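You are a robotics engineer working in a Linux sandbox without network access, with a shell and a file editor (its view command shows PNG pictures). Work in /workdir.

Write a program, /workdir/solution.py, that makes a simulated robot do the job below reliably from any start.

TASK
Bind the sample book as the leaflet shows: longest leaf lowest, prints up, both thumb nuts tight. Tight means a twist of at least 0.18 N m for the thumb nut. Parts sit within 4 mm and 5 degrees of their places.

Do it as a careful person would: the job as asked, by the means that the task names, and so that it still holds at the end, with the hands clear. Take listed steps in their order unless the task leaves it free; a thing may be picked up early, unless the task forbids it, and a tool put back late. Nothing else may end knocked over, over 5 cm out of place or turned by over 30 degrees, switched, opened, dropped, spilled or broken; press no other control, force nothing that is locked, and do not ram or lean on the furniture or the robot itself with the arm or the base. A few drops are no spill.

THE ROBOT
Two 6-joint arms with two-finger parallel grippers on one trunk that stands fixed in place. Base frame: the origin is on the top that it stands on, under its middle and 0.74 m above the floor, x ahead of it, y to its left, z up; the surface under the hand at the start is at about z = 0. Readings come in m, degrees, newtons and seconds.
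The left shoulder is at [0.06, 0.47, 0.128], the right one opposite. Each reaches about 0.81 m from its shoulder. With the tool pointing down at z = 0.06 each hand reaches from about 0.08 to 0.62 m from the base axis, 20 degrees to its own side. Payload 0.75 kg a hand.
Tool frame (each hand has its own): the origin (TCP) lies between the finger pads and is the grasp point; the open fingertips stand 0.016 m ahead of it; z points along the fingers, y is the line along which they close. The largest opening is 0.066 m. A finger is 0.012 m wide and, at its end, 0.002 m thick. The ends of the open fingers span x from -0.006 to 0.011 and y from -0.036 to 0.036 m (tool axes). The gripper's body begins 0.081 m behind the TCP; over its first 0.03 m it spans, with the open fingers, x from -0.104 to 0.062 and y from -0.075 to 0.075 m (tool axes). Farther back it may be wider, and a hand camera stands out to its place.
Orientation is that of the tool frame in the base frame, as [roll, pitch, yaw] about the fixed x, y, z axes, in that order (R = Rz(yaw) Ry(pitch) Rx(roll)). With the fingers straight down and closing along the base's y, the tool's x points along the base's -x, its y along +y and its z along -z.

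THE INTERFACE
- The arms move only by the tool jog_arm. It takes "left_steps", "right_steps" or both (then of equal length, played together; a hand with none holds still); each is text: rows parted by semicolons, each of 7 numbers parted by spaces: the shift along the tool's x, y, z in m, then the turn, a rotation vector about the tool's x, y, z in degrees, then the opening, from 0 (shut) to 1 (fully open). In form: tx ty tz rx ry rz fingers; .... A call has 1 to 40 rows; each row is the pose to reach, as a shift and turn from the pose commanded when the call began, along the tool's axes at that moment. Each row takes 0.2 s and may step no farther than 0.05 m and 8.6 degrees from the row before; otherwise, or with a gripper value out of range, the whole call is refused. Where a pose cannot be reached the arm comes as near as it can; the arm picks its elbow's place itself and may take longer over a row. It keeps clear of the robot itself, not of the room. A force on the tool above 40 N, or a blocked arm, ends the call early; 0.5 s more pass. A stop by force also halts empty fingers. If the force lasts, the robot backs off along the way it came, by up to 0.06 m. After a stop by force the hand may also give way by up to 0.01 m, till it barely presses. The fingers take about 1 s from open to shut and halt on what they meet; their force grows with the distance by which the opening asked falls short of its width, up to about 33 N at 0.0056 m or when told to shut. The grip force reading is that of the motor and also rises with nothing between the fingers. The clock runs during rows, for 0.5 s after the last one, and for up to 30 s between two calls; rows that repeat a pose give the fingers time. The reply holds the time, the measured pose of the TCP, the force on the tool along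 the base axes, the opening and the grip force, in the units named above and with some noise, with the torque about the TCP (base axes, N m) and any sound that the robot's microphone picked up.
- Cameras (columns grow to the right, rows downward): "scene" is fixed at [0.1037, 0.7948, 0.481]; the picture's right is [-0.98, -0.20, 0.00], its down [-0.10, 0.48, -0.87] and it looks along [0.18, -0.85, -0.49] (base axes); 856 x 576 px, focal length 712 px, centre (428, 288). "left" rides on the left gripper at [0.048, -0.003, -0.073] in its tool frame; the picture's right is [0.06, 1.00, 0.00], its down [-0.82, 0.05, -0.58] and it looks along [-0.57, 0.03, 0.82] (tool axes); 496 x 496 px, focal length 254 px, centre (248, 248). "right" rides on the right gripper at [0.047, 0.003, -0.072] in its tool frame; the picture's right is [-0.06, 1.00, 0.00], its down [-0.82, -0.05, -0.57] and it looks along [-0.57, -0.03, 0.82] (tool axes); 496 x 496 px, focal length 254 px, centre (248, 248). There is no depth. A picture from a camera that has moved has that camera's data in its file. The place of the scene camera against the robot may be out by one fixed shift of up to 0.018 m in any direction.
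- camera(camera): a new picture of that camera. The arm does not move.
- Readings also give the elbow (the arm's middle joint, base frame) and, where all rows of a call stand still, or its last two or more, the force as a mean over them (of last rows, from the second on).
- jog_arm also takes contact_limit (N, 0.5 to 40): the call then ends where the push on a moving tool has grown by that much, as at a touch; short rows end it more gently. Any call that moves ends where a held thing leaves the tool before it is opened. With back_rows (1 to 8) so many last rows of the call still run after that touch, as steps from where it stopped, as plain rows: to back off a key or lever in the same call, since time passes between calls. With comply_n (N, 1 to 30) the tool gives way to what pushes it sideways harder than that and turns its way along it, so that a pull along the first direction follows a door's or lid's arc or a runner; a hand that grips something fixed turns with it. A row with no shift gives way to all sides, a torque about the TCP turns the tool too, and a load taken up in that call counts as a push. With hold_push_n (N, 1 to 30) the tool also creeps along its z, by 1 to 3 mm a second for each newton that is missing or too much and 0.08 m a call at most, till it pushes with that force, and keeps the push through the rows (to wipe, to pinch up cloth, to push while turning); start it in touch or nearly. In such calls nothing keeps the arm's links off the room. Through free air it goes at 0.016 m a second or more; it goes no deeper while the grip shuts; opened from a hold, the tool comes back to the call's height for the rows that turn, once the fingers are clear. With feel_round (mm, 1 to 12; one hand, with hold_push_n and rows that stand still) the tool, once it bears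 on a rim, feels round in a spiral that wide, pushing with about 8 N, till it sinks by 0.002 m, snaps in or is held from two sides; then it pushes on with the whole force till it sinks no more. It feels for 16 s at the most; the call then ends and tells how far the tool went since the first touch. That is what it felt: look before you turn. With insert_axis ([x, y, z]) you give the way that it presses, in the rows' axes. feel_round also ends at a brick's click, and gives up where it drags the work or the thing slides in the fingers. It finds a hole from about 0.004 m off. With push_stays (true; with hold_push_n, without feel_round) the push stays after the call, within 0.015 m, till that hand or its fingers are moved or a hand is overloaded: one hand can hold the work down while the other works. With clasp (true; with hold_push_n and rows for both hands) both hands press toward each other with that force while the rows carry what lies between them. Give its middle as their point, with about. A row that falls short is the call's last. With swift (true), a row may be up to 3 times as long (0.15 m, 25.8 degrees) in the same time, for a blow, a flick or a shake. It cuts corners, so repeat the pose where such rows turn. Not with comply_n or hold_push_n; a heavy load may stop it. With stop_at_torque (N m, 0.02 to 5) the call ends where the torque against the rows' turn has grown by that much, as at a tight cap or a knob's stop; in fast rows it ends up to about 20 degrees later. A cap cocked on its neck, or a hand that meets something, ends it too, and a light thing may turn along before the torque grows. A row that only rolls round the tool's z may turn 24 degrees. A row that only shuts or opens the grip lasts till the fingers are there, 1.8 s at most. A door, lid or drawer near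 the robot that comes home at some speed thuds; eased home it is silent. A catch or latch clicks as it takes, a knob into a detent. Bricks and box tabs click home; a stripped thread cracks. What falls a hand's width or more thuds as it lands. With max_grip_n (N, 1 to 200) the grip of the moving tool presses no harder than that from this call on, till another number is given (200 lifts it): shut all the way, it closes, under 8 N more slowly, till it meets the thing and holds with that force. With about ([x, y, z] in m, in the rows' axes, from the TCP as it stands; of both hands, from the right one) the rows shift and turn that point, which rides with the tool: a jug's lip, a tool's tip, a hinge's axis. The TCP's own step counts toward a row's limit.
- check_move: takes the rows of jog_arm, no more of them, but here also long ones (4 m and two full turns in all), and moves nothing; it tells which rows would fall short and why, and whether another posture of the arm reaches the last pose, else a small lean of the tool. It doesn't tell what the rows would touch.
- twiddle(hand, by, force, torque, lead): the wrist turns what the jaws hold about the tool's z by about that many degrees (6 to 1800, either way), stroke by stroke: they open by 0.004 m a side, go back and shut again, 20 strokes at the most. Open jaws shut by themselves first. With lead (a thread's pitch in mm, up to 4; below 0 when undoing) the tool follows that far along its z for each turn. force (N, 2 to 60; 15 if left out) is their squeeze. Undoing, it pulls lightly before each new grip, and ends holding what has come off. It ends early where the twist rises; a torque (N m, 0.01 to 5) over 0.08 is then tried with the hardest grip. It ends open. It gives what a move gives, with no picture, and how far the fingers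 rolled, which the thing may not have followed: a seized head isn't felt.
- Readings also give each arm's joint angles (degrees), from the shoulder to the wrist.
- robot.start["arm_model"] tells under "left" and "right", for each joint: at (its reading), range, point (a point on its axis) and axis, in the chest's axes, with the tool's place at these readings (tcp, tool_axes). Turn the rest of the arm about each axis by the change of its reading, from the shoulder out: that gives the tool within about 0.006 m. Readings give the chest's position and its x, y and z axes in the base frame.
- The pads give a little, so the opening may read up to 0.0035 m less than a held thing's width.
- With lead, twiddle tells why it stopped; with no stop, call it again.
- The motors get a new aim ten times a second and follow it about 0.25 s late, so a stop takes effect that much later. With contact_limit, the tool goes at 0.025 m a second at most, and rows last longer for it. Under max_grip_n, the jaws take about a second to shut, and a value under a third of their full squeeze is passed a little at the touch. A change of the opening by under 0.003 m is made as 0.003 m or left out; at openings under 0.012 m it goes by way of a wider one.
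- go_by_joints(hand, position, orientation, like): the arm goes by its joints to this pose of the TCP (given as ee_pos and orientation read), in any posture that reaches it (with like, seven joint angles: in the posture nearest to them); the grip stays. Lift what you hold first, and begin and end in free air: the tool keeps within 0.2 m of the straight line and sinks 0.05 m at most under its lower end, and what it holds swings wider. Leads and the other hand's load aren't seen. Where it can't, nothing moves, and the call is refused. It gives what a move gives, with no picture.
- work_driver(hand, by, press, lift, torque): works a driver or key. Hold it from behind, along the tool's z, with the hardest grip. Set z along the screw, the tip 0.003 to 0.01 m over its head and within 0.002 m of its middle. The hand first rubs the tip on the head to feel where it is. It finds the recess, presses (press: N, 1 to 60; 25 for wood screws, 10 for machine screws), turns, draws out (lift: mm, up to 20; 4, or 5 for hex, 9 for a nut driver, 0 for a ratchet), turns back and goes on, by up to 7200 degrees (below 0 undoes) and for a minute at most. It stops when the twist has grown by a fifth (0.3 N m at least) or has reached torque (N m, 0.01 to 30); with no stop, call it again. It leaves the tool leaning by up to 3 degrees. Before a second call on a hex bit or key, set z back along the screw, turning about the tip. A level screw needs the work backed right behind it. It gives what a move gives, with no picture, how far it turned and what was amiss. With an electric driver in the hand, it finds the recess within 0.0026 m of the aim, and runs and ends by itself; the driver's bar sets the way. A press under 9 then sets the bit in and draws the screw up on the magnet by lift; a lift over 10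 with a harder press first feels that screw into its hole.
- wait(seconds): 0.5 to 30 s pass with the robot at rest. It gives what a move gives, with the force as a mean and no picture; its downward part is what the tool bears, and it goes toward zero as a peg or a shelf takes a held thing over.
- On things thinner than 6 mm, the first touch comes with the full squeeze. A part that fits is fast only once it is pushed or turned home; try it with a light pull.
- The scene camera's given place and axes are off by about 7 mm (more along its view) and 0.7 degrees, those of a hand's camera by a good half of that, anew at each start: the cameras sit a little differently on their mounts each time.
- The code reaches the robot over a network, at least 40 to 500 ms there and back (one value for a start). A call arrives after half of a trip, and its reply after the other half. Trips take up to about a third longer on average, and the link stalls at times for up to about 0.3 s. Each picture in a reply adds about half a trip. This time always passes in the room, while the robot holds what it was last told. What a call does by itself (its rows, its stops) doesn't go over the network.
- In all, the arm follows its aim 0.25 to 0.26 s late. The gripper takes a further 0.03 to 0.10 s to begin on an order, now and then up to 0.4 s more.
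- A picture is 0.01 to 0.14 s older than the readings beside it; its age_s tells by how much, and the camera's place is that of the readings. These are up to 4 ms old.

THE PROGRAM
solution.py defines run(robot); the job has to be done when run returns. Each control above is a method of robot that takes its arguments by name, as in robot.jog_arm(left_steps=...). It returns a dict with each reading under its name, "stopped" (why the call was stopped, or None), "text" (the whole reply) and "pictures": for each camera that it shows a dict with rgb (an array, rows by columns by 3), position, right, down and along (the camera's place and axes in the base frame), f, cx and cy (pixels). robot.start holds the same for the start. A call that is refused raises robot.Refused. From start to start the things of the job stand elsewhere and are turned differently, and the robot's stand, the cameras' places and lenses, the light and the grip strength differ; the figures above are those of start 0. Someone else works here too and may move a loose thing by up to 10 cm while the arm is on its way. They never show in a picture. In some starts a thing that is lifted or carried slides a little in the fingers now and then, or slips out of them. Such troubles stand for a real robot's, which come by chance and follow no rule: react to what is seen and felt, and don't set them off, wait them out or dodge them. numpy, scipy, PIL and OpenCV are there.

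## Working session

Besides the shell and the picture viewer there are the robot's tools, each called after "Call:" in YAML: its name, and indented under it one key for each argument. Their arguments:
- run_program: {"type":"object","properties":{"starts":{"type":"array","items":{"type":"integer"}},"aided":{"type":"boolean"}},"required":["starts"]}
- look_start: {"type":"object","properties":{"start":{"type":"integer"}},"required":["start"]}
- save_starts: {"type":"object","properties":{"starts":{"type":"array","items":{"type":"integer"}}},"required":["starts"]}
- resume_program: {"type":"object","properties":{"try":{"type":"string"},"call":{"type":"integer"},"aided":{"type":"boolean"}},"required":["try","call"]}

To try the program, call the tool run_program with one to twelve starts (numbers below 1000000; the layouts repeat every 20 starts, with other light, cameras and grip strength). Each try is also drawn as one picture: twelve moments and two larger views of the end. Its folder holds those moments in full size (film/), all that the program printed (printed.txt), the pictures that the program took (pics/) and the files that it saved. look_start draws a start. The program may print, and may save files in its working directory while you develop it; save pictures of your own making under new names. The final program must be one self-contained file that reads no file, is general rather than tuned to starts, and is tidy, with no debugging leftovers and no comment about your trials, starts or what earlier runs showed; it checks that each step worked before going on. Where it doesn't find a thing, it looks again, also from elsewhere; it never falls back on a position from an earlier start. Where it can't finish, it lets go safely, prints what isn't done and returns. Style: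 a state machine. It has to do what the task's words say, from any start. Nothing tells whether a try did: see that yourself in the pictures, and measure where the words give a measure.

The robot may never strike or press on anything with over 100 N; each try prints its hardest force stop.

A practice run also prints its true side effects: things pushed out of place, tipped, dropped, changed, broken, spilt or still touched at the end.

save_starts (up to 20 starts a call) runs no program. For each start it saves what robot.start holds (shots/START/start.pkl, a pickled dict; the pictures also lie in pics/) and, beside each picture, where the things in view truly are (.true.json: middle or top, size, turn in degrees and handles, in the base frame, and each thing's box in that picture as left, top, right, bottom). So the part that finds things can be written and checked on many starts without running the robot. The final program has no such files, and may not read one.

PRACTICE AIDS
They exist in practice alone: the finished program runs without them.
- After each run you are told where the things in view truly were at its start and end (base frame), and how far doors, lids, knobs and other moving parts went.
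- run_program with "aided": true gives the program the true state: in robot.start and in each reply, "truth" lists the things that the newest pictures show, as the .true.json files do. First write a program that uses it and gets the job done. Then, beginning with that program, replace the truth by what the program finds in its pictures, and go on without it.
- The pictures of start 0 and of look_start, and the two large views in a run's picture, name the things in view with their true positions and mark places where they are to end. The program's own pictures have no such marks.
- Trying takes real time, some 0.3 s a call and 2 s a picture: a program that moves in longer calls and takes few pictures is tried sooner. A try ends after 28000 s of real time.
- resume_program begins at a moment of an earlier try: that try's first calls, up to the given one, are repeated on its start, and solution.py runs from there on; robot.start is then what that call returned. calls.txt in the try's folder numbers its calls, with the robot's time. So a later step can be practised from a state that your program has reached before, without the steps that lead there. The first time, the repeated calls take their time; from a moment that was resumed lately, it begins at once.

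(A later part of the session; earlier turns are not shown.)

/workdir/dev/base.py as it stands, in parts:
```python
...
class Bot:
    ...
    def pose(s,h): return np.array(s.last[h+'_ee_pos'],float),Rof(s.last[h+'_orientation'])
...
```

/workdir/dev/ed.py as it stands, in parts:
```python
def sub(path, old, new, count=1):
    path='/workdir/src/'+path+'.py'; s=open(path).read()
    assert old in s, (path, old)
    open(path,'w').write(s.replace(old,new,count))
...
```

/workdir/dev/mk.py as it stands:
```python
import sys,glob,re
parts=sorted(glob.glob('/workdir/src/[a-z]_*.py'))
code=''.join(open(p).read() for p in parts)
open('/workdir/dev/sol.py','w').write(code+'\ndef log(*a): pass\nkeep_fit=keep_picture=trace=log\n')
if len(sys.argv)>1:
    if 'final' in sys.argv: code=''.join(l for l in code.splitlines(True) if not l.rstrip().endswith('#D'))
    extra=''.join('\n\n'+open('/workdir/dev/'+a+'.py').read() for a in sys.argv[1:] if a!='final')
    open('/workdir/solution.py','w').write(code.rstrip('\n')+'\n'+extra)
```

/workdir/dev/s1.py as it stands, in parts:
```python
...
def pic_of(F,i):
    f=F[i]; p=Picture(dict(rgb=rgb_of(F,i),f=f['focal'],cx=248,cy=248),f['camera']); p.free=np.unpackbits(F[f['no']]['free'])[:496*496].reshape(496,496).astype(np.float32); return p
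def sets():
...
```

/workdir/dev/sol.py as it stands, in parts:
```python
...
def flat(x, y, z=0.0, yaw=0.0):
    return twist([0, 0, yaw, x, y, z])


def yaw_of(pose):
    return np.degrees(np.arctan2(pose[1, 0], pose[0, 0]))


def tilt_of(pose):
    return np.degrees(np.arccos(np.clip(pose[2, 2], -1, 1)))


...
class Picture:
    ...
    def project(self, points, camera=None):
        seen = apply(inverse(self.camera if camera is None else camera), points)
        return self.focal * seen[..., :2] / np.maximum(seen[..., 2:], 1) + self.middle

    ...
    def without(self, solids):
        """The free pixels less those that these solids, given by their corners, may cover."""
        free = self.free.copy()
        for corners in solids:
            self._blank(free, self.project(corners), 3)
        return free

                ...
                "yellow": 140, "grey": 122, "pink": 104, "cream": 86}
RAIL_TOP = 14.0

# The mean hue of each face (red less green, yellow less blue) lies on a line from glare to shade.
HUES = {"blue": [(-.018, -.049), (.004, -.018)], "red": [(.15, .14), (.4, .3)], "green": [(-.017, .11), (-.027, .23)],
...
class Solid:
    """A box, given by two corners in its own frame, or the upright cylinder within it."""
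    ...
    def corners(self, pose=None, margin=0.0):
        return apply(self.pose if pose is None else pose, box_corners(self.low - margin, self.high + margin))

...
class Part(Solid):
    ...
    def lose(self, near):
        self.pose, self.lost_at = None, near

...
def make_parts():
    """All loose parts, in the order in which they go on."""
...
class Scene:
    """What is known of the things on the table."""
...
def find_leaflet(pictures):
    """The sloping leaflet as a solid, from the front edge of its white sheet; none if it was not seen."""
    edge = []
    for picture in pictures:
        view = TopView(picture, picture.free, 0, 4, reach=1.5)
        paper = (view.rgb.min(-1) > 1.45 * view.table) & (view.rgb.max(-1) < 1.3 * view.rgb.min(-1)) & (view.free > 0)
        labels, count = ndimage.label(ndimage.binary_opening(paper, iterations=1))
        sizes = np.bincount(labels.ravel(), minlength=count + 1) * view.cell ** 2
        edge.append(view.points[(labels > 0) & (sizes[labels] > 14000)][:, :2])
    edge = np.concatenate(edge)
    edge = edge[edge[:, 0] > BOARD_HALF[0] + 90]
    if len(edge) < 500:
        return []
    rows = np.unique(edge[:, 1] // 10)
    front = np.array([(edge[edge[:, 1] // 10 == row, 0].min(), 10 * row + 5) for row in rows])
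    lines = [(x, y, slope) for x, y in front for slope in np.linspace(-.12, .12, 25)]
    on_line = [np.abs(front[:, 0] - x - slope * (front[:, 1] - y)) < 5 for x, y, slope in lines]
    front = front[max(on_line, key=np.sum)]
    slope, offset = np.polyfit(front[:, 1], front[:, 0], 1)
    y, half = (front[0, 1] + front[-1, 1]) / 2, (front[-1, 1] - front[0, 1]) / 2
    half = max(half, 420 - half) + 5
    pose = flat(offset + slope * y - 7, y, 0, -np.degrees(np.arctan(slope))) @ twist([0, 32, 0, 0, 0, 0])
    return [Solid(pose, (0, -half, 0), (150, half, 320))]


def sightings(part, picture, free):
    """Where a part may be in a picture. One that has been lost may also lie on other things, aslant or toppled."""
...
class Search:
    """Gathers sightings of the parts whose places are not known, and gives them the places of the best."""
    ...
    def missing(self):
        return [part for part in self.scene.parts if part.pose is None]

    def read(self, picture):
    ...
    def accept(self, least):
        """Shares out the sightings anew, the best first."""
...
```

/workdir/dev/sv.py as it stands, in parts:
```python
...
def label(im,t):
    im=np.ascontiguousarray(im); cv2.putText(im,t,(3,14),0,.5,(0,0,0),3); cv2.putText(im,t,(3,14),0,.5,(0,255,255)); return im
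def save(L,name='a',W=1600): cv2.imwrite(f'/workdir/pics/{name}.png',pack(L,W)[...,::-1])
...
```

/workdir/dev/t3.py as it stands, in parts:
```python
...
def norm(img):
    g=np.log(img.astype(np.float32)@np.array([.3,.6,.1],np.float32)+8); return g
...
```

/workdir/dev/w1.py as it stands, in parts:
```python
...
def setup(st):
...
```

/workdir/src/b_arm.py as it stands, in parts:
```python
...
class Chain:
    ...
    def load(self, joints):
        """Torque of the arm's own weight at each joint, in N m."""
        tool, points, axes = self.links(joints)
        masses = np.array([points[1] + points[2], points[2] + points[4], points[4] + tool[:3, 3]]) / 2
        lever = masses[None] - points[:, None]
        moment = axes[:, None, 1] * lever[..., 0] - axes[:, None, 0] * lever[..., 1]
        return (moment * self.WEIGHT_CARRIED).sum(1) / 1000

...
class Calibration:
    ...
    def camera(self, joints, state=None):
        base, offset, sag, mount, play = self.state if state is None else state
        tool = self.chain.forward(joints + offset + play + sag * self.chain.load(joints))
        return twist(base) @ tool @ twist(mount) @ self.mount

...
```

```bash
cd /workdir/dev; export OMP_NUM_THREADS=1 OPENBLAS_NUM_THREADS=1; python3 mk.py shim; cat w1.py; cat v4.py; cat s1.py; cat s4.py; cat f.py; cat ed.py
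```

```text
# offline planning test
from ut import *
import json
class R: pass
def truth_parts(job,T,O):
    free=list(job.scene.parts)
    for t in T:
        for p in free:
            if p.name in t['name'].split():
                p.pose=true_pose(t,O); free.remove(p); break
        if 'leaflet' in t['name']:
            c=np.array(t['centre'])*1e3-O
            job.scene.leaflet=[Solid(flat(c[0],c[1],0,t['yaw']+90)@shifted(-t['size'][1]*500)@twist([0,32,0,0,0,0]),(0,-215,0),(150,215,320))]
def setup(st):
    r=R(); r.start=pickle.load(open(f'../shots/{st}/start.pkl','rb')); T={}
    for f in glob.glob(f'../shots/{st}/pics/*.true.json'):
        for t in json.load(open(f))['things']: T[(t['name'],tuple(t['centre']))]=t
    T=list(T.values()); B=[t for t in T if t['name']=='sample book back']
    O=np.array(B[0]['centre'])*1e3 if B else np.array([205,-70,0.]); O[2]=0
    job=Job(r); truth_parts(job,T,O)
    for a in job.arms: a.calibration.state[0,3:]=-O
    job.scene.trunk=[Solid(job.arms[0].calibration.base,(-r,-r,0),(r,r,t),True) for r,t in((48,70),(33,900))]; job.scene.bare[:,150-26:150+27]=True
    return job,O
if __name__=='__main__':
  for st in map(int,sys.argv[1:]):
    job,O=setup(st); t0=time.time(); msg=''
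    for p in job.scene.parts:
        if p.pose is None: msg+=' ?'; p.pose=p.seat; continue
        msg+=' '+p.name[:2]+':'
        for k in range(3):
            try: arm,g,here,there=job.planner.plan(p)
            except Trouble as e: msg+='FAIL'+str(p.pose[:2,3]+O[:2]); p.pose=p.seat; break
            tight=any(arm.solve(shifted(z=z)@q@g,margin=1) is None for q,z in((here,0),(here,45),(there,6),(there,72-there[2,3])))
            msg+='%s%s%d%s'%(arm.side[0],"'" if abs(yaw_of(g))>90 else '',round(180-tilt_of(g)),'!'*tight); p.pose=there
            if there[2,3]>5: break
    print(st,O[:2],msg,'%.0fs'%(time.time()-t0),flush=True)
from ut import *
import sol
sol.log=lambda *a:None
D=pickle.load(open('data1.pkl','rb'))
for d in D[int(sys.argv[1])::2]:
    t0=time.time(); pics=[mkpic(s) for s in d['shots'] if s['tag'] in('first','survey')]
    sc=Scene(); sc.leaflet=find_leaflet(pics); S=Search(sc); n=0
    while pics and S.missing(): S.read(pics.pop()); n+=1
    late=[str(p) for p in S.missing()]; S.accept(S.LIKELY); errs=[]
    for p in sc.parts:
        if p.pose is None: errs.append('%s MISSING'%p); continue
        e=min([np.linalg.norm((true_pose(t,d['O'])-p.pose)[:3,3]) for t in d['T'] if part_of(t) is not None and part_of(t).name==p.name],default=999)
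        errs.append('%.0f'%e)
    print(d['name'],n,late,*errs,'%.0fs'%(time.time()-t0),flush=True)
save([label(np.dstack([sc.bare*255]*3).astype(np.uint8)[::-1,::-1].repeat(2,0).repeat(2,1),d['name'])])
# survey data sets: list of (name, pictures, truth poses by leaf name or None)
from ut import *
from f import load,rgb_of
def pic_of(F,i):
    f=F[i]; p=Picture(dict(rgb=rgb_of(F,i),f=f['focal'],cx=248,cy=248),f['camera']); p.free=np.unpackbits(F[f['no']]['free'])[:496*496].reshape(496,496).astype(np.float32); return p
def sets():
    for d in pickle.load(open('data1.pkl','rb')):
        yield d['name'],[mkpic(s) for s in d['shots'] if s['tag'] in('first','survey')],[(part_of(t).name,true_pose(t,d['O'])) for t in d['T'] if part_of(t) is not None]
    for r in sorted(glob.glob('/workdir/runs/01[78]_*')):
        r=r.split('/')[-1]; F=load(r); S=load(r,'states'); n=next(i for i,f in enumerate(F) if 'uv' in f)
        P=next(s for _,s in S if s['state']=='choose')['parts']; T=[(p['name'],p['pose']) for p in P if p['pose'] is not None]
        if r=='018_start52': T=[(n_,p if n_!='pink' else None) for n_,p in T]
        yield r,[pic_of(F,i) for i in range(n)],T
from s1 import *
F=load('018_start49'); nut=make_parts()[-1]; L=[]
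sc=Scene(); S=load('018_start49','states')[-1][1]
known=[Solid(*a) for a in S['leaflet']]+sc.posts+[Solid(p['pose'],p['low'],p['high']) for p in S['parts'][8:] if p['pose'] is not None and p is not S['parts'][11]]
for i in (158,159,161,165,168,171,172,177,181,183,242,244,245,246):
    pic=pic_of(F,i); free=pic.without([s.corners() for s in known]); t0=time.time()
    lum=TopView(pic,free,nut.radius,1.5).lumps(4); t1=time.time(); out=[]
    for c in lum:
        fits=[Sighting(nut,pic,flat(*c,yaw)@twist([0,90,0,0,0,0])@shifted(z=-8),(1,1,5,2.5,2.5,1.5),free) for yaw in range(0,360,45)]
        b=max(fits,key=lambda s:s.worth); b=Sighting(nut,pic,b.pose,(1,1,2,1,1,1),free)
        out.append('%s w%.2f f%.2f c%.2f h%.2f y%.0f'%(c[:2].round(),b.worth,b.fit,b.contrast,b.hue,np.degrees(np.arctan2(b.pose[1,2],b.pose[0,2]))))
        if np.hypot(c[0]-137,c[1])<20: L.append(draw(b,225,6,text=str(i))); out[-1]+=' %s'%[round(float(s.worth),2) for s in fits]
    print(i,'%.1f %.1f'%(t1-t0,time.time()-t1),*out,sep=' | ')
save(L)
# show fits: run folder, size, zoom(0/1), indices
import sys,pickle,glob,numpy as np,cv2
from sv import *
def load(run,name='fits'):
    f=open(glob.glob('/workdir/runs/'+run+'/'+name+'.pkl')[0],'rb'); F=[]
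    while 1:
        try: F.append(pickle.load(f))
        except Exception: return F
def rgb_of(F,i): return np.ascontiguousarray(cv2.imdecode(F[F[i]['no']]['png'],1)[...,::-1])
if __name__=='__main__':
  F=load(sys.argv[1]); size=int(sys.argv[2]); zoom=int(sys.argv[3]); L=[]
  for i in map(int,sys.argv[4:]):
    f=F[i]; lo,hi=np.zeros(2),np.full(2,495)
    if zoom and 'uv' in f:
        uv=f['uv']; u=uv[f['seen']] if f['seen'].any() else uv
        lo=np.clip(u.min(0)-20,0,495); hi=np.clip(u.max(0)+20,0,495)
    c=(lo+hi)/2; k=size/max((hi-lo).max(),20)
    M=np.array([[k,0,size/2-k*c[0]],[0,k,size/2-k*c[1]]]); im=cv2.warpAffine(rgb_of(F,i),M,(size,size),flags=cv2.INTER_CUBIC)
    if 'uv' in f:
      for q,s,h in zip(f['uv'],f['seen'],f['hit']):
        if s: cv2.circle(im,tuple(int(v*16) for v in (M@np.r_[q,1])),12,(0,255,0) if h else (255,0,255),-1,16,4)
    L.append(label(im,str(i)))
  save(L)
def sub(path, old, new, count=1):
    path='/workdir/src/'+path+'.py'; s=open(path).read()
    assert old in s, (path, old)
    open(path,'w').write(s.replace(old,new,count))
def cut(path, a, e, new):
    path='/workdir/src/'+path+'.py'; s=open(path).read()
    i=s.index(a); k=len(s) if e is None else s.index(e,i)
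    open(path,'w').write(s[:i]+new+s[k:])
```

```bash
cd /workdir/dev; export OMP_NUM_THREADS=1 OPENBLAS_NUM_THREADS=1; (timeout 550 python3 w1.py $(seq 0 19) > /tmp/w1.txt 2>&1 &) ; cat > s5.py <<'E'
from s1 import *
import sol
sol.log=lambda *a:None
for k,(name,pics,T) in enumerate(sets()):
    if len(sys.argv)>1 and not any(a in name for a in sys.argv[1:]): continue
    t0=time.time(); sc=Scene(); sc.leaflet=find_leaflet(pics[:8]); S=Search(sc); n=0
    first,rest=pics[:8],pics[8:]
    for p in first: S.read(p); n+=1
    while rest and S.missing(): S.read(rest.pop(0)); n+=1
    late=[str(p) for p in S.missing()]; S.accept(S.LIKELY); errs=[]
    for p in sc.parts:
        if p.pose is None: errs.append('%s MISSING'%p); continue
        e=min([np.linalg.norm((q-p.pose)[:3,3]) for nm,q in T if nm==p.name and q is not None],default=999)
        errs.append('%.0f'%e)
    print(name,n,late,*errs,'%.0fs'%(time.time()-t0),flush=True)
E
timeout 550 python3 s5.py 018_ ; cat /tmp/w1.txt
```

```text
018_start46 23 ['red leaf'] 0 0 0 0 0 0 0 0 0 0 0 0 0 17s
018_start47 11 ['red leaf'] 1 0 0 0 0 0 0 0 0 0 0 1 1 15s
018_start49 12 [] 0 0 0 1 0 0 0 3 1 0 0 0 0 15s
018_start52 16 [] 1 0 0 5 0 0 999 0 0 0 0 0 0 12s
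018_start53 8 [] 0 0 0 0 1 0 0 0 0 0 0 0 0 11s
018_start58 24 ['nut'] 0 0 0 0 0 2 0 0 0 0 0 0 nut MISSING 22s
0 [255. -20.]  bl:l15 re:r15 gr:l15 pu:r15 ye:l15 gr:r15 pi:r15 cr:l15 co:r0 co:r0 ba:l10r0 nu:r10r0 ? 1s
1 [255. -20.]  bl:l15 re:r15 gr:l15 pu:r15 ye:l15 gr:r15 pi:r15 cr:l15 co:r0 co:r0 ba:r0 nu:l10r0 nu:r0 2s
2 [255. -70.]  bl:l15 re:r15 gr:l15 pu:r15 ye:l15 gr:r15 pi:r15 cr:l15 co:r0 co:r0 ba:r0 nu:l20r0 nu:r20r0 2s
3 [305. -70.]  bl:l22 re:r15 gr:l22 pu:r15 ye:l22 gr:r15 pi:r15 cr:l22 co:r0 co:r0 ba:r0 nu:l30r0 nu:r0 2s
4 [255. -20.]  bl:l15 re:r15 gr:l15 pu:r15 ye:l15 gr:r15 pi:r15 cr:l15 co:r0 ? ba:r20 nu:l10r0 nu:r0 2s
5 [205. -70.]  bl:l15 re:r15 gr:l15 pu:r15 ye:l15 gr:r15 pi:r15 cr:l15 co:r0 co:r20 ba:r0 nu:r10r0 nu:r0 2s
6 [305. -70.]  bl:l22 re:r15 gr:l22 pu:r15 ye:l22 gr:r15 pi:r15 cr:l22 co:r30 co:r30 ba:r0 nu:r30r0 nu:r0 4s
7 [305.  30.]  bl:l15 re:r15 gr:l15 pu:r15 ye:l15 gr:r15 pi:r15 cr:l15 co:r20 co:r0 ba:l20 nu:l20r0 nu:l20r0 12s
8 [305.  30.]  bl:l15 re:r15 gr:l15 pu:r15 ye:l15 gr:r15 pi:r15 cr:l15 co:r0 co:r10 ba:r0 nu:r0 nu:l20r0 7s
9 [205. -20.]  bl:l15 re:r15 gr:l15 pu:r15 ye:l15 gr:r15 pi:r15 cr:l15 co:r0 co:r0 ba:r20 nu:l10r0 nu:r0 1s
10 [205.  30.]  bl:l15 re:r15 gr:l15 pu:r15 ye:l15 gr:r15 pi:r15 cr:l15 co:l0 co:l0 ba:r0 nu:l0 nu:r0 1s
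11 [255. -70.]  bl:l15 re:r15 gr:l15 pu:r15 ye:l15 gr:r15 pi:r15 cr:l15 co:r10 co:r0 ba:l20r0 nu:l20r0 nu:r0 3s
12 [305.  80.]  bl:l15 re:r'15 gr:l15 pu:r'15 ye:l15 gr:r'15 pi:r'15 cr:l15 co:l10 co:l0 ba:r20! nu:l0 nu:l0 8s
13 [255.  30.]  bl:l15 re:r15 gr:l15 pu:r15 ye:l15 gr:r15 pi:r15 cr:l15 co:l20 co:r0 ba:r10 nu:l0r0 nu:r0 3s
14 [255.  80.]  bl:l15 re:r'15 gr:l15 pu:r'15 ye:l15 gr:r'15 pi:r'15 cr:l15 co:r0 co:l0 ba:l0 nu:l0 nu:l0 1s
15 [255. -20.]  bl:l15 re:r15 gr:l15 pu:r15 ye:l15 gr:r15 pi:r15 cr:l15 co:r0 co:r0 ba:r10 nu:r0 nu:l10r0 2s
16 [305.  30.]  bl:l15 re:r15 gr:l15 pu:r15 ye:l15 gr:r15 pi:r15 cr:l15 co:r30 co:r0 ba:l20 nu:r20r0 ? 8s
17 [305.  30.]  bl:l15 re:r15 gr:l15 pu:r15 ye:l15 gr:r15 pi:r15 cr:l15 co:r0 co:r20 ba:l20 nu:r0 nu:l20r0 7s
18 [205.  30.]  bl:l15 re:r15 gr:l15 pu:r15 ye:l15 gr:r15 pi:r15 cr:l15 co:r10 co:l0 ba:r0 nu:l0 nu:r30r0 1s
19 [255. -70.]  bl:l15 re:r15 gr:l15 pu:r15 ye:l15 gr:r15 pi:r15 cr:l15 co:r0 co:r0 ba:r0 nu:r0 nu:l20r0 2s
```

```bash
cd /workdir/runs; grep -n "found\|picture\|PLAN" 018_start58/log.txt | head -70; grep -n "pink\|cream" 018_start52/log.txt | head -20; ls 018_start58
```

```text
19:   picture 0 [141.83 224.28 340.45]
20:   found cream leaf 0.99 [ 39.89 353.5   16.05] yaw -90 tilt 0
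21:   found collar 0.94 [106.94  68.11  -0.31] yaw 0 tilt 0
22:   found blue leaf 0.79 [111.11 204.09  13.61] yaw -93 tilt 0
23:   picture 1 [163.92 280.13 341.43]
24:   found green leaf 0.88 [-46.73 354.24  15.6 ] yaw 91 tilt 0
25:   found nut 0.83 [207.83  87.97   0.44] yaw 0 tilt 0
26:   found yellow leaf 0.80 [ 32.24 195.8   13.49] yaw -92 tilt 1
27:   found collar 0.75 [200.51 -35.3    0.95] yaw 0 tilt 0
28:   picture 2 [121.14  91.07 339.37]
29:   picture 3 [ -3.42  45.2  335.53]
30:   picture 4 [ 145.21 -278.35  335.17]
31:   found pink leaf 0.98 [  44.91 -179.48   15.62] yaw 92 tilt 0
32:   found purple leaf 0.90 [ 130.   -358.21   17.24] yaw -92 tilt 0
33:   picture 5 [ 163.43 -338.2   336.85]
34:   found grey leaf 0.89 [  44.54 -414.7    15.94] yaw -89 tilt 0
35:   picture 6 [ 124.64 -150.39  336.14]
36:   picture 7 [   1.13 -108.31  336.19]
37:   found bar 0.92 [121.35 -20.51  -0.77] yaw 73 tilt 0
38:   picture 8 [116.78 453.83 336.64]
39:   picture 9 [177.84 113.9  344.46]
40:   picture 10 [142.05 308.14 340.75]
41:   picture 11 [ 122.33 -507.31  334.02]
42:   picture 12 [ 176.32 -173.81  336.08]
43:   picture 13 [ 145.66 -359.29  336.39]
44:   found red leaf 0.83 [ -42.71 -346.85   17.91] yaw -90 tilt 1
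45:   picture 14 [-48.36  85.14 336.91]
46:   picture 15 [173.04 391.28 336.36]
47:   picture 16 [139.62 105.68 341.46]
48:   picture 17 [-39.25 210.05 342.01]
49:   picture 18 [171.3  228.94 337.43]
50:   picture 19 [ -39.78 -146.16  330.66]
51:   picture 20 [ 175.44 -444.02  336.73]
52:   picture 21 [ 145.04 -155.08  333.24]
53:   picture 22 [ -40.43 -271.48  337.56]
54:   picture 23 [ 177.41 -281.93  332.18]
56:PLAN blue leaf left yaw 0 tilt 14 [111.11 204.09  13.61] -93 [  0. -92.  14.] -90
87:PLAN red leaf right yaw 0 tilt 14 [ -42.71 -346.85   17.91] -90 [  0. -92.  17.] -90
132:PLAN green leaf left yaw 0 tilt 14 [-46.73 354.24  15.6 ] 91 [  0. -92.  20.] -90
173:PLAN purple leaf right yaw 0 tilt 14 [ 130.   -358.21   17.24] -92 [  0. -92.  23.] -90
204:PLAN yellow leaf left yaw 0 tilt 14 [ 32.24 195.8   13.49] -92 [  0. -92.  26.] -90
235:PLAN grey leaf right yaw 0 tilt 14 [  44.54 -414.7    15.94] -89 [  0. -92.  29.] -90
266:PLAN pink leaf right yaw 0 tilt 14 [  44.91 -179.48   15.62] 92 [  0. -92.  32.] -90
297:PLAN cream leaf left yaw 0 tilt 14 [ 39.89 353.5   16.05] -90 [  0. -92.  35.] -90
331:PLAN collar left yaw 0 tilt 0 [106.94  68.11  -0.31] 150 [ 43. -92.  14.] 0
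369:PLAN collar right yaw 0 tilt 10 [200.51 -35.3    0.95] -15 [-43. -92.  14.] 180
407:PLAN bar right yaw 0 tilt 0 [121.35 -20.51  -0.77] -107 [  0. -92.  39.] 180
438:PLAN nut left yaw 0 tilt 0 [207.83  87.97   0.44] 90 [ 43. -92.  49.] 180
481:   picture 164 [ -1.81 -92.31 150.46]
483:   picture 165 [ -1.81 -92.31 150.46]
484:TROUBLE run_down the book back's print was not found [46.199999999999996, 31.8]
488:   picture 166 [ -5.14 -93.   157.12]
490:   picture 167 [ -5.14 -93.   157.12]
491:TROUBLE inspect the book back's print was not found [46.5, 31.8]
496:   picture 168 [ -8.6  -95.36 159.57]
498:   picture 169 [ -8.6  -95.36 159.57]
499:TROUBLE run_down the book back's print was not found [46.5, 31.8]
503:   picture 170 [ -9.71 -95.65 161.87]
505:   picture 171 [ -9.71 -95.65 161.87]
506:TROUBLE inspect the book back's print was not found [46.5, 31.8]
511:   picture 172 [-11.72 -96.24 162.81]
513:   picture 173 [-11.72 -96.24 162.81]
514:TROUBLE run_down the book back's print was not found [46.5, 31.8]
518:   picture 174 [-10.43 -96.38 157.69]
520:   picture 175 [-10.43 -96.38 157.69]
521:TROUBLE inspect the book back's print was not found [46.5, 31.8]
526:   picture 176 [ -9.97 -93.21 157.89]
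528:   picture 177 [ -9.97 -93.21 157.89]
529:TROUBLE run_down the book back's print was not found [46.5, 31.8]
18:   found cream leaf 0.99 [ 45.18 337.83  15.86] yaw -86 tilt 0
20:   found pink leaf 0.75 [ 45.19 336.66  17.15] yaw -86 tilt 3
236:PLAN pink leaf left yaw 0 tilt 14 [ 45.19 336.66  17.15] -86 [  0. -92.  32.] -90
238:   fit 71 pink leaf r0.65 b0.79 p0.88 v1.00 e1.00 h0.83 [ 0.16  0.04  0.17 -1.14 -0.36 -1.36]
240:   fit 72 pink leaf r0.62 b0.69 p0.87 v1.00 e1.00 h0.84 [ 0.19  0.61 -0.1  -0.23 -0.26 -0.3 ]
241:   fit 73 pink leaf r0.77 b0.93 p0.88 v1.00 e1.00 h0.84 [ 0.38  2.18 -0.25 -0.02 -0.28 -0.77]
245:   fit 74 pink leaf r0.73 b0.97 p0.86 v0.84 e0.00 h0.70 [-0.17 -0.01 -0.05  0.38 -0.1   1.14]
248:   fit 75 pink leaf r0.80 b0.90 p0.39 v0.84 e0.50 h0.40 [-0.08  0.01 -0.   -0.02  0.02  0.05]
251:   fit 76 pink leaf r0.77 b0.90 p0.86 v0.85 e0.50 h0.51 [ 0.02  0.2  -0.01 -0.03 -0.    0.05]
254:   fit 77 pink leaf r0.74 b0.93 p1.00 v0.84 e0.50 h0.56 [ 0.05 -0.07 -0.01  0.02 -0.   -0.04]
258:   fit 78 pink leaf r0.74 b0.97 p1.00 v0.84 e0.00 h0.40 [ 0.17 -0.15  0.02 -0.04 -0.01  0.2 ]
261:   fit 79 pink leaf r0.76 b0.90 p1.00 v0.84 e0.00 h0.44 [ 0.05 -0.08 -0.01 -0.02 -0.01  0.05]
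265:   fit 80 pink leaf r0.89 b0.83 p1.00 v1.00 e0.01 h0.89 [ 0.11 -0.24 -0.34  0.08  0.19  0.78]
268:PLAN cream leaf left yaw 0 tilt 14 [ 45.18 337.83  15.86] -86 [  0. -92.  35.] -90
270:   fit 81 cream leaf r0.14 b0.00 p0.01 v1.00 e0.00 h0.12 [-0.02  0.31 -8.3  -8.69  2.63  8.57]
271:   fit 82 cream leaf r0.11 b0.14 p0.04 v1.00 e0.00 h0.08 [  0.37   1.43  -5.7  -11.52  -2.3    5.96]
272:TROUBLE reach the cream leaf is not where it was [65.9, 62.199999999999996]
303:TROUBLE search the cream leaf was not found [65.9, 62.199999999999996]
334:TROUBLE search the cream leaf was not found [65.9, 62.199999999999996]
calls.pkl
calls.txt
film
film.png
fits.pkl
log.txt
pics
printed.txt
solution.py
states.pkl
```

```bash
cd /workdir/dev; export OMP_NUM_THREADS=1 OPENBLAS_NUM_THREADS=1; cat ut.py sv.py; cat > t9.py <<'E'
from w1 import *
for st in range(20):
    job,O=setup(st)
    print(st,O[:2],[(p.name[:3],*(p.pose[:2,3]).round().astype(int).tolist()) for p in job.scene.parts[8:] if p.pose is not None])
E
python3 t9.py; cat ../runs/018_start58/printed.txt | tail -20
```

```text
from sol import *
from sv import *
import pickle,glob,time,sys
np.set_printoptions(suppress=True,linewidth=170,precision=2)
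def mkpic(s,mount=None):
    p=Picture(dict(rgb=s['rgb'],f=253.9,cx=248,cy=248),s['camera']); p.hide_fingers(s['camera']@inverse(CAMERA_MOUNTS[s['side']] if mount is None else mount),s['width']); return p
def part_of(t):
    P=make_parts(); n=t['name']
    for p in P:
        if p.name in n.split(): return p
def true_pose(t,O):
    p=part_of(t); c=np.array(t['centre'])*1e3-O; T=flat(c[0],c[1],t['foot_top_z'][0]*1e3,t['yaw']+(90 if p.kind=='bar' else 0))
    return T@shifted(-(p.low[0]+p.high[0])/2)
def draw(fit,size=260,pad=14,sel=None,text=''):
    p=fit.picture; uv=p.project(apply(fit.pose,fit.outline.mean(1))); u=uv[fit.seen] if fit.seen.any() else uv
    if sel is not None: u=u[sel]
    lo=np.clip(u.min(0)-pad,0,495); hi=np.clip(u.max(0)+pad,0,495); c=(lo+hi)/2; k=size/max((hi-lo).max(),20)
    M=np.array([[k,0,size/2-k*c[0]],[0,k,size/2-k*c[1]]]); im=cv2.warpAffine(p.rgb.astype(np.uint8),M,(size,size),flags=cv2.INTER_CUBIC)
    for q,s,h in zip(uv,fit.seen,fit.hit):
        if s: cv2.circle(im,tuple(int(v*16) for v in (M@np.r_[q,1])),14,(0,255,0) if h else (255,0,255),-1,16,4)
    return label(im,text)
import pickle,sys,numpy as np,cv2
def pack(L,W=1600):
    o=np.zeros((4000,W,3),np.uint8); x=y=h=0
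    for a in L:
        if x+a.shape[1]>W: x=0;y+=h;h=0
        o[y:y+a.shape[0],x:x+a.shape[1]]=a; x+=a.shape[1]+2; h=max(h,a.shape[0]+2)
    return o[:y+h]
def label(im,t):
    im=np.ascontiguousarray(im); cv2.putText(im,t,(3,14),0,.5,(0,0,0),3); cv2.putText(im,t,(3,14),0,.5,(0,255,255)); return im
def save(L,name='a',W=1600): cv2.imwrite(f'/workdir/pics/{name}.png',pack(L,W)[...,::-1])
if __name__=='__main__':
    O,T,shots,_=pickle.load(open(sys.argv[1]+'/shots.pkl','rb')); sc=float(sys.argv[2])
    save([label(cv2.resize(s['rgb'],None,fx=sc,fy=sc,interpolation=cv2.INTER_AREA),f"{i} {s['side'][0]} {s['tag']}") for i,s in enumerate(shots) if s['tag'] in sys.argv[3:]])
0 [255. -20.] [('col', 99, -75), ('col', -93, 79), ('bar', 211, 134), ('nut', 228, -41)]
1 [255. -20.] [('col', 89, -65), ('col', -197, -247), ('bar', 172, -26), ('nut', 94, 109), ('nut', -116, -55)]
2 [255. -70.] [('col', 138, -59), ('col', 216, -103), ('bar', -113, -39), ('nut', -220, 167), ('nut', -198, 2)]
3 [305. -70.] [('col', 96, -87), ('col', -185, -192), ('bar', 179, -38), ('nut', 192, 151), ('nut', -99, -80)]
4 [255. -20.] [('col', 181, -76), ('bar', 137, 73), ('nut', -130, 293), ('nut', -117, 106)]
5 [205. -70.] [('col', 134, -94), ('col', -114, 62), ('bar', 141, -9), ('nut', 102, 127), ('nut', 162, -427)]
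6 [305. -70.] [('col', 196, 95), ('col', -124, 246), ('bar', 145, 16), ('nut', 151, 125), ('nut', 174, -112)]
7 [305.  30.] [('col', -136, 119), ('col', 133, -108), ('bar', 193, 61), ('nut', 264, 252), ('nut', 112, 74)]
8 [305.  30.] [('col', -225, 65), ('col', 211, -142), ('bar', 113, -63), ('nut', -106, 50), ('nut', 96, 28)]
9 [205. -20.] [('col', -97, -60), ('col', -170, 120), ('bar', 203, 53), ('nut', -113, 74), ('nut', -170, -148)]
10 [205.  30.] [('col', 196, 84), ('col', 195, 137), ('bar', 168, -86), ('nut', 120, 104), ('nut', 116, 4)]
11 [255. -70.] [('col', 124, 112), ('col', 209, -231), ('bar', 188, 74), ('nut', 252, 223), ('nut', 114, -30)]
12 [305.  80.] [('col', 139, -53), ('col', 110, 14), ('bar', 197, -153), ('nut', 122, 93), ('nut', -118, -25)]
13 [255.  30.] [('col', 180, 97), ('col', -126, -197), ('bar', -147, -102), ('nut', 123, 117), ('nut', 200, -301)]
14 [255.  80.] [('col', -108, -119), ('col', 137, -69), ('bar', 113, 18), ('nut', -105, 15), ('nut', 209, 83)]
15 [255. -20.] [('col', -86, -35), ('col', 198, -102), ('bar', 126, 49), ('nut', -115, -86), ('nut', 207, 33)]
16 [305.  30.] [('col', -94, 152), ('col', 110, -115), ('bar', 199, 255), ('nut', 153, -18)]
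17 [305.  30.] [('col', -123, -116), ('col', 224, -62), ('bar', 196, 186), ('nut', 102, -46), ('nut', 103, 36)]
18 [205.  30.] [('col', 200, -33), ('col', 107, 68), ('bar', 121, -21), ('nut', 208, 89), ('nut', 305, -282)]
19 [255. -70.] [('col', 198, -163), ('col', 227, -278), ('bar', 105, 24), ('nut', -147, 148), ('nut', 204, 117)]
While in run_down: the book back's print was not found
While in inspect: the book back's print was not found
While in run_down: the book back's print was not found
While in inspect: the book back's print was not found
While in run_down: the book back's print was not found
While in inspect: the book back's print was not found
While in run_down: the book back's print was not found
Not done: nut, nut
```

```bash
cd /workdir/dev; export OMP_NUM_THREADS=1 OPENBLAS_NUM_THREADS=1; cat > t9.py <<'E'
from s1 import *
F=load('018_start58'); nut=make_parts()[-1]; L=[]
pics=[pic_of(F,i) for i in range(24)]
sc=Scene(); sc.leaflet=find_leaflet(pics[:8]); print(sc.leaflet[0].pose[:3,3],sc.leaflet[0].high)
for i,p in enumerate(pics):
    uv=p.project(np.array([305,-282,14.]))
    if (uv>0).all() and (uv<496).all():
        free=p.without([s.corners() for s in sc.leaflet])
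        S=[s for s in sightings(nut,p,free) if np.hypot(*(s.pose[:2,3]-[305,-282]))<30]
        im=p.rgb*(.5+.5*free[...,None]); M=np.array([[3,0,130-3*uv[0]],[0,3,130-3*uv[1]]])
        L.append(label(cv2.warpAffine(im.astype(np.uint8),M,(260,260),flags=cv2.INTER_CUBIC),str(i)))
        print(i,uv,p.camera[:3,3],[(s.pose[:3,3],'w%.2f r%.2f h%.2f p%.2f v%.2f'%(s.worth,s.rim,s.hue,s.pierced,s.in_view)) for s in S])
save(L)
E
python3 t9.py
```

```text
[ 236.8 -260.     0. ] [150. 460. 320.]
4 [156.08 106.07] [ 145.21 -278.35  335.17] []
5 [363.85 244.67] [ 163.43 -338.2   336.85] []
6 [165.27 339.46] [ 124.64 -150.39  336.14] []
7 [145.25 418.04] [   1.13 -108.31  336.19] []
11 [431.21 332.27] [ 122.33 -507.31  334.02] []
12 [355.96 277.47] [ 176.32 -173.81  336.08] []
13 [120.05 161.51] [ 145.66 -359.29  336.39] []
19 [180.48 437.08] [ -39.78 -146.16  330.66] []
20 [165.33 322.7 ] [ 175.44 -444.02  336.73] []
21 [222.98  23.48] [ 145.04 -155.08  333.24] []
22 [257.14 433.34] [ -40.43 -271.48  337.56] []
23 [147.99 208.35] [ 177.41 -281.93  332.18] []
```

View /workdir/pics/a.png

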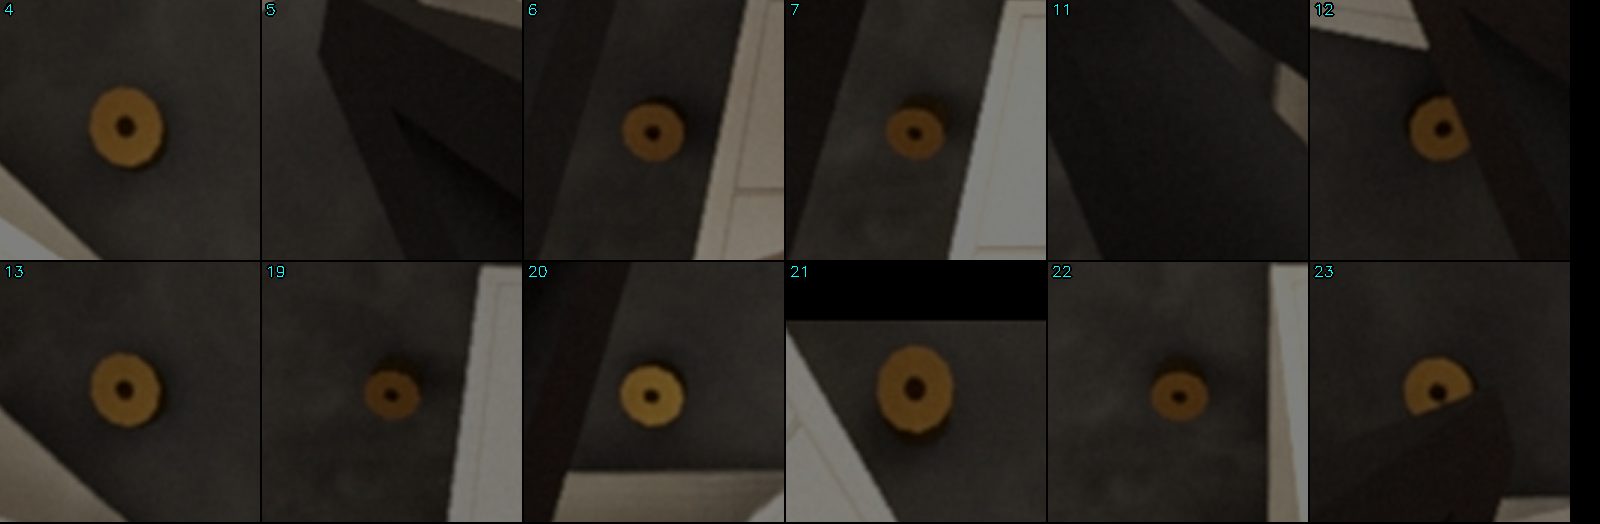

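```bash
cd /workdir/dev; export OMP_NUM_THREADS=1 OPENBLAS_NUM_THREADS=1; grep leaflet ../runs/01[78]_*/log.txt; python3 - <<'E'
from w1 import *
for st in range(20):
    job,O=setup(st)
    print(st,O[:2],[(s.pose[:2,3].round(),round(yaw_of(s.pose)),s.pose[:2,3].round()+O[:2]) for s in job.scene.leaflet])
E
python3 f.py 018_start58 396 0 0 1 2 3 4 5 6 7
```

```text
../runs/017_start41/log.txt:leaflet [(array([253.55,  95.  ,   0.  ]), np.float64(-1.8542826741495564), np.float64(215.0))]
../runs/017_start50/log.txt:leaflet [(array([ 243.47, -300.  ,    0.  ]), np.float64(0.06810875822311488), np.float64(490.0))]
../runs/018_start46/log.txt:leaflet [(array([256.91, -20.  ,   0.  ]), np.float64(2.1824162425454676), np.float64(220.0))]
../runs/018_start47/log.txt:leaflet [(array([237.12, -20.  ,   0.  ]), np.float64(1.9159050847972892), np.float64(220.0))]
../runs/018_start49/log.txt:leaflet [(array([246.74,  70.  ,   0.  ]), np.float64(-3.745118401601897), np.float64(220.0))]
../runs/018_start52/log.txt:leaflet [(array([256.39,  35.  ,   0.  ]), np.float64(0.8840737687870518), np.float64(215.0))]
../runs/018_start53/log.txt:leaflet [(array([238.14, -45.  ,   0.  ]), np.float64(0.11378682058963958), np.float64(225.0))]
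../runs/018_start58/log.txt:leaflet [(array([ 236.8, -260. ,    0. ]), np.float64(-2.1205381348600816), np.float64(460.0))]
0 [255. -20.] [(array([270., -23.]), 0, array([525., -43.]))]
1 [255. -20.] [(array([256.,  94.]), -2, array([511.,  74.]))]
2 [255. -70.] [(array([263.,  27.]), -2, array([518., -43.]))]
3 [305. -70.] [(array([251., -81.]), -1, array([ 556., -151.]))]
4 [255. -20.] [(array([268.,  17.]), 0, array([523.,  -3.]))]
5 [205. -70.] [(array([244., 134.]), -2, array([449.,  64.]))]
6 [305. -70.] [(array([256., -17.]), 1, array([561., -87.]))]
7 [305.  30.] [(array([239., -20.]), 2, array([544.,  10.]))]
8 [305.  30.] [(array([258., -92.]), -2, array([563., -62.]))]
9 [205. -20.] []
10 [205.  30.] [(array([246., -34.]), 1, array([451.,  -4.]))]
11 [255. -70.] [(array([263., -71.]), 2, array([ 518., -141.]))]
12 [305.  80.] [(array([259.,  31.]), 1, array([564., 111.]))]
13 [255.  30.] [(array([242., -46.]), 0, array([497., -16.]))]
14 [255.  80.] [(array([249., -48.]), -2, array([504.,  32.]))]
15 [255. -20.] [(array([259., -27.]), 2, array([514., -47.]))]
16 [305.  30.] [(array([256.,  49.]), 1, array([561.,  79.]))]
17 [305.  30.] [(array([270., -38.]), 0, array([575.,  -8.]))]
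18 [205.  30.] [(array([248., -23.]), -2, array([453.,   7.]))]
19 [255. -70.] [(array([251., -38.]), 2, array([ 506., -108.]))]
```

View /workdir/pics/a.png

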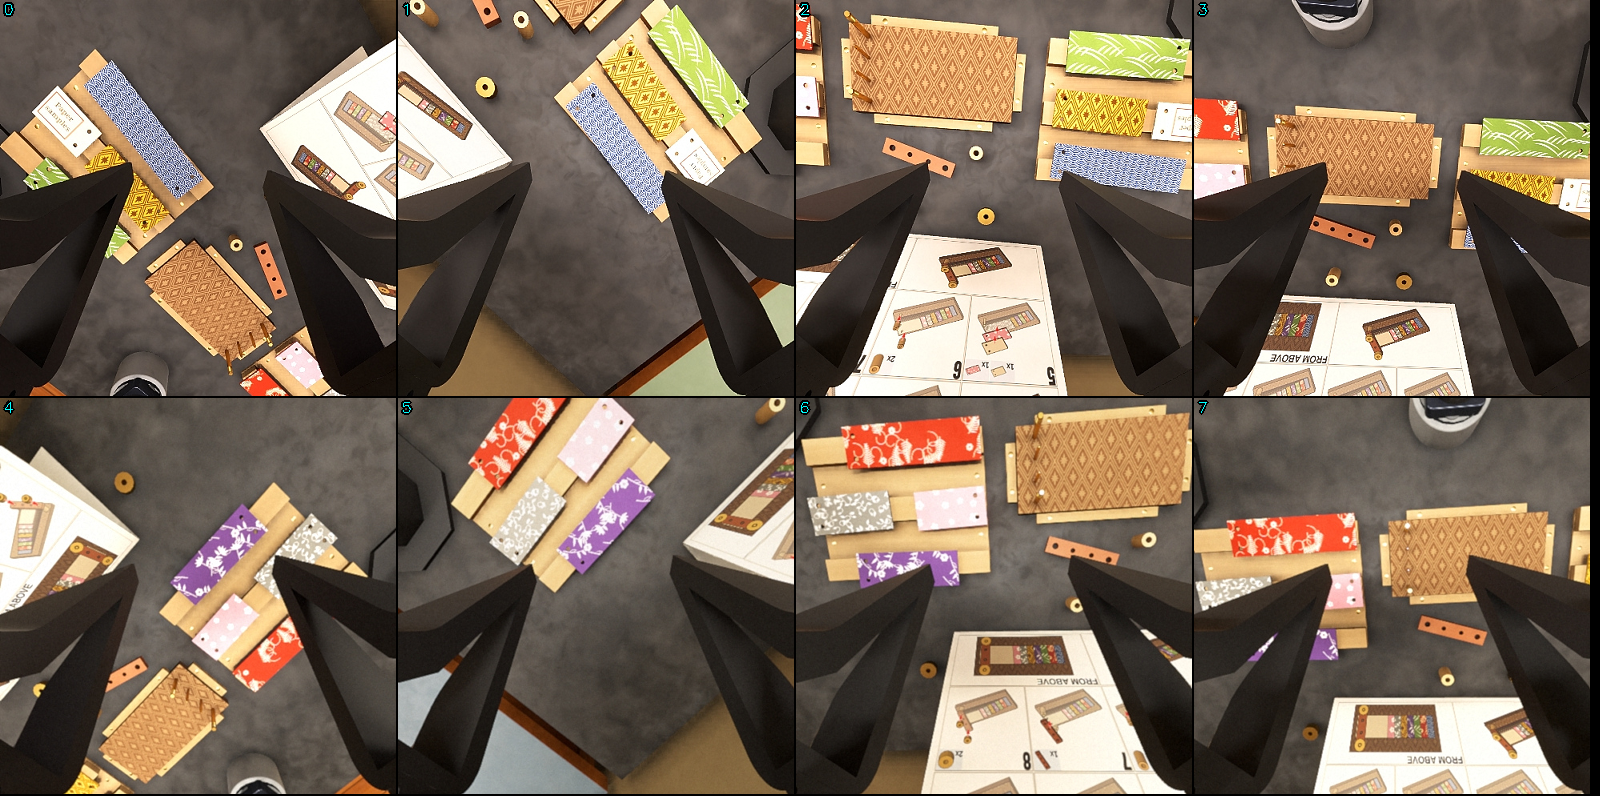

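```bash
cd /workdir/dev; export OMP_NUM_THREADS=1 OPENBLAS_NUM_THREADS=1; python3 - <<'E'
from ed import *
sub('f_find','''    on_line = [np.abs(front[:, 0] - x - slope * (front[:, 1] - y)) < 5 for x, y, slope in lines]
''','''    on_line = [(np.abs(front[:, 0] - x - slope * (front[:, 1] - y)) < 5) & (np.abs(front[:, 1] - y) < LEAFLET_WIDTH / 2)
               for x, y, slope in lines]
''')
sub('f_find','half = max(half, 420 - half) + 5','half = max(half, LEAFLET_WIDTH - half) + 5')
sub('e_scene','RAIL_TOP = 14.0\n','RAIL_TOP = 14.0\nLEAFLET_WIDTH = 420.0\n')
E
python3 mk.py; cat > t9.py <<'E'
from s1 import *
for name,pics,T in sets():
    L=find_leaflet(pics[:8]); print(name,[(s.pose[:2,3].round(),round(yaw_of(s.pose),1),s.high[1]) for s in L])
E
python3 t9.py; (python3 v4.py 0 > /tmp/v40.txt &) ; python3 v4.py 1; sleep 5; cat /tmp/v40.txt
```

```text
t2 [(array([268., 180.]), np.float64(-2.3), np.float64(360.0))]
21 [(array([257., 155.]), np.float64(-0.9), np.float64(275.0))]
23 []
25 [(array([245., 165.]), np.float64(-2.4), np.float64(295.0))]
27 [(array([236.,  60.]), np.float64(2.4), np.float64(290.0))]
29 [(array([251., 145.]), np.float64(-2.6), np.float64(295.0))]
30 [(array([243.,  70.]), np.float64(-0.1), np.float64(320.0))]
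31 []
33 [(array([242.,  70.]), np.float64(1.0), np.float64(330.0))]
017_start41 [(array([253.,  85.]), np.float64(-1.9), np.float64(225.0))]
017_start50 [(array([243., -45.]), np.float64(0.1), np.float64(225.0))]
018_start46 [(array([257., -35.]), np.float64(2.2), np.float64(225.0))]
018_start47 [(array([238., -35.]), np.float64(2.0), np.float64(225.0))]
018_start49 [(array([246.,  55.]), np.float64(-3.7), np.float64(225.0))]
018_start52 [(array([256.,  25.]), np.float64(0.9), np.float64(225.0))]
018_start53 [(array([238., -65.]), np.float64(0.3), np.float64(225.0))]
018_start58 [(array([245., -35.]), np.float64(-1.9), np.float64(225.0))]
21 12 ['collar'] 2 5 3 2 2 2 2 3 2 230 2 3 1 14s
25 10 [] 3 2 3 3 1 2 1 3 2 1 2 2 2 11s
29 12 ['red leaf'] 4 7 3 3 3 2 1 3 2 1 2 1 3 17s
31 12 ['red leaf'] 5 2 2 3 3 4 2 4 3 2 2 1 2 17s
t2 12 [] 3 7 2 3 2 2 2 4 3 2 1 1 2 18s
23 10 [] 3 2 4 4 2 4 1 4 2 2 1 3 1 15s
27 12 ['nut'] 6 2 2 2 2 3 1 3 1 2 1 1 3 19s
```

```bash
cd /workdir/dev; export OMP_NUM_THREADS=1 OPENBLAS_NUM_THREADS=1; python3 - <<'E'
from ed import *
sub('f_find','''    on_line = [(np.abs(front[:, 0] - x - slope * (front[:, 1] - y)) < 5) & (np.abs(front[:, 1] - y) < LEAFLET_WIDTH / 2)
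               for x, y, slope in lines]
''','''    on_line = [(np.abs(front[:, 0] - x - slope * (front[:, 1] - y)) < 5)
               & (np.abs(front[:, 1] - y) < LEAFLET_WIDTH / 2 + 20) for x, y, slope in lines]
''')
E
python3 mk.py; python3 t9.py | tail -8; python3 s5.py 58 017_; cat /tmp/v40.txt
```

```text
017_start41 [(array([254.,  95.]), np.float64(-1.9), np.float64(215.0))]
017_start50 [(array([243., -30.]), np.float64(0.1), np.float64(220.0))]
018_start46 [(array([257., -20.]), np.float64(2.2), np.float64(220.0))]
018_start47 [(array([237., -20.]), np.float64(1.9), np.float64(220.0))]
018_start49 [(array([247.,  70.]), np.float64(-3.7), np.float64(220.0))]
018_start52 [(array([256.,  35.]), np.float64(0.9), np.float64(215.0))]
018_start53 [(array([238., -50.]), np.float64(0.3), np.float64(220.0))]
018_start58 [(array([246., -20.]), np.float64(-1.9), np.float64(220.0))]
017_start41 8 [] 0 0 0 0 0 0 0 0 0 0 0 2 0 15s
017_start50 23 ['red leaf'] 1 0 0 0 0 0 0 0 0 0 0 0 0 17s
018_start58 14 [] 0 0 0 0 0 2 0 0 0 0 0 383 0 16s
t2 12 [] 3 7 2 3 2 2 2 4 3 2 1 1 2 18s
23 10 [] 3 2 4 4 2 4 1 4 2 2 1 3 1 15s
27 12 ['nut'] 6 2 2 2 2 3 1 3 1 2 1 1 3 19s
30 10 [] 4 6 2 3 5 2 2 3 2 2 2 2 2 16s
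33 8 [] 4 5 3 3 3 2 2 5 0 2 1 1 1 14s
```

```bash
cd /workdir/dev; export OMP_NUM_THREADS=1 OPENBLAS_NUM_THREADS=1; cat > s6.py <<'E'
from s1 import *
import sol
sol.log=print
F=load('018_start49'); S=load('018_start49','states')
for n,s in S[-14:]: print(n,s['state'],s['part'])
st=S[-1][1]
def scene_of(st):
    sc=Scene()
    for p,d in zip(sc.parts,st['parts']):
        p.pose,p.placed,p.lost_at=d['pose'],d['placed'],d['lost_at']
    sc.leaflet=[Solid(*a) for a in st['leaflet']]; sc.trunk=[Solid(*a) for a in st['trunk']]
    sc.bare=np.unpackbits(st['bare'])[:90000].reshape(300,300).astype(bool)
    return sc
if __name__=='__main__':
  L=[]
  for i in (158,159,161,163,165,168,171,172,177,181,183):
    sc=scene_of(st); nut=sc.parts[11]; nut.lose(flat(130,0)); Se=Search(sc); t0=time.time(); pic=pic_of(F,i)
    Se.read(pic)
    best=sorted(Se.found,key=lambda s:-s[0])[:3]
    print(i,'%.1fs'%(time.time()-t0),[('%.2f'%w,p[:3,3].round(),round(tilt_of(p)),round(np.degrees(np.arctan2(p[1,2],p[0,2])))) for w,_,p in best])
E
python3 s6.py 2>&1 | sed 's/np.float64//g; s/array//g'
```

```text
545 recover 11
547 choose 11
547 search 11
603 choose 11
603 reach 11
606 recover 11
608 choose 11
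608 search 11
664 choose 11
664 recover 11
666 choose 11
666 recover 11
668 choose 11
668 give_up 11
158 3.3s [('0.56', ([132.,  -6.,  15.]), 89, 29), ('0.44', ([  15., -114.,   28.]), 90, -89), ('0.39', ([127., -13.,  28.]), 90, 25)]
159 3.3s [('0.69', ([131.,  -8.,  16.]), 90, 28), ('0.40', ([129., -11.,  25.]), 90, 26), ('0.30', ([  65., -103.,   28.]), 89, 178)]
161 3.6s [('0.30', ([131.,   1.,  28.]), 91, 27), ('0.29', ([131.,  -5.,  14.]), 90, 23), ('0.24', ([ 28., 121.,  15.]), 0, 77)]
163 3.9s [('0.25', ([-25.,  71.,  21.]), 90, 10), ('0.22', ([ 36., 135.,  29.]), 0, 177), ('0.21', ([ -9., 134.,  27.]), 0, 92)]
   found nut 0.73 [132.42  -6.59  14.64] yaw -151 tilt 90
165 3.8s [('0.73', ([132.,  -7.,  15.]), 90, 28), ('0.55', ([134.,   1.,  29.]), 91, 27), ('0.44', ([145.,   9.,  39.]), 178, 40)]
168 3.8s [('0.49', ([129., 413.,  14.]), 92, -1), ('0.49', ([130., 414.,  28.]), 92, -1), ('0.35', ([73., 78., 36.]), 1, -43)]
171 3.6s [('0.59', ([133.,  -7.,  14.]), 91, 29), ('0.57', ([146., 180.,  13.]), 86, -179), ('0.57', ([148., 184.,  26.]), 86, -179)]
   found nut 0.71 [131.59  -8.    14.94] yaw -136 tilt 90
172 3.8s [('0.71', ([132.,  -8.,  15.]), 90, 29), ('0.68', ([126., -10.,  28.]), 90, 29), ('0.18', ([-10.,  71.,  25.]), 90, -34)]
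177 4.0s [('0.70', ([131.,  -7.,  15.]), 90, 28), ('0.62', ([133., -12.,  27.]), 90, 28), ('0.35', ([ -50., -179.,    9.]), 92, 89)]
181 4.2s [('0.39', ([131., -12.,  27.]), 90, 29), ('0.36', ([131.,  -6.,  13.]), 90, 26), ('0.33', ([-186.,   37.,   27.]), 2, -114)]
183 4.1s [('0.49', ([133., -18.,  29.]), 90, 29), ('0.42', ([131.,  -6.,  12.]), 90, 30), ('0.33', ([135., -19.,  15.]), 90, 8)]
```

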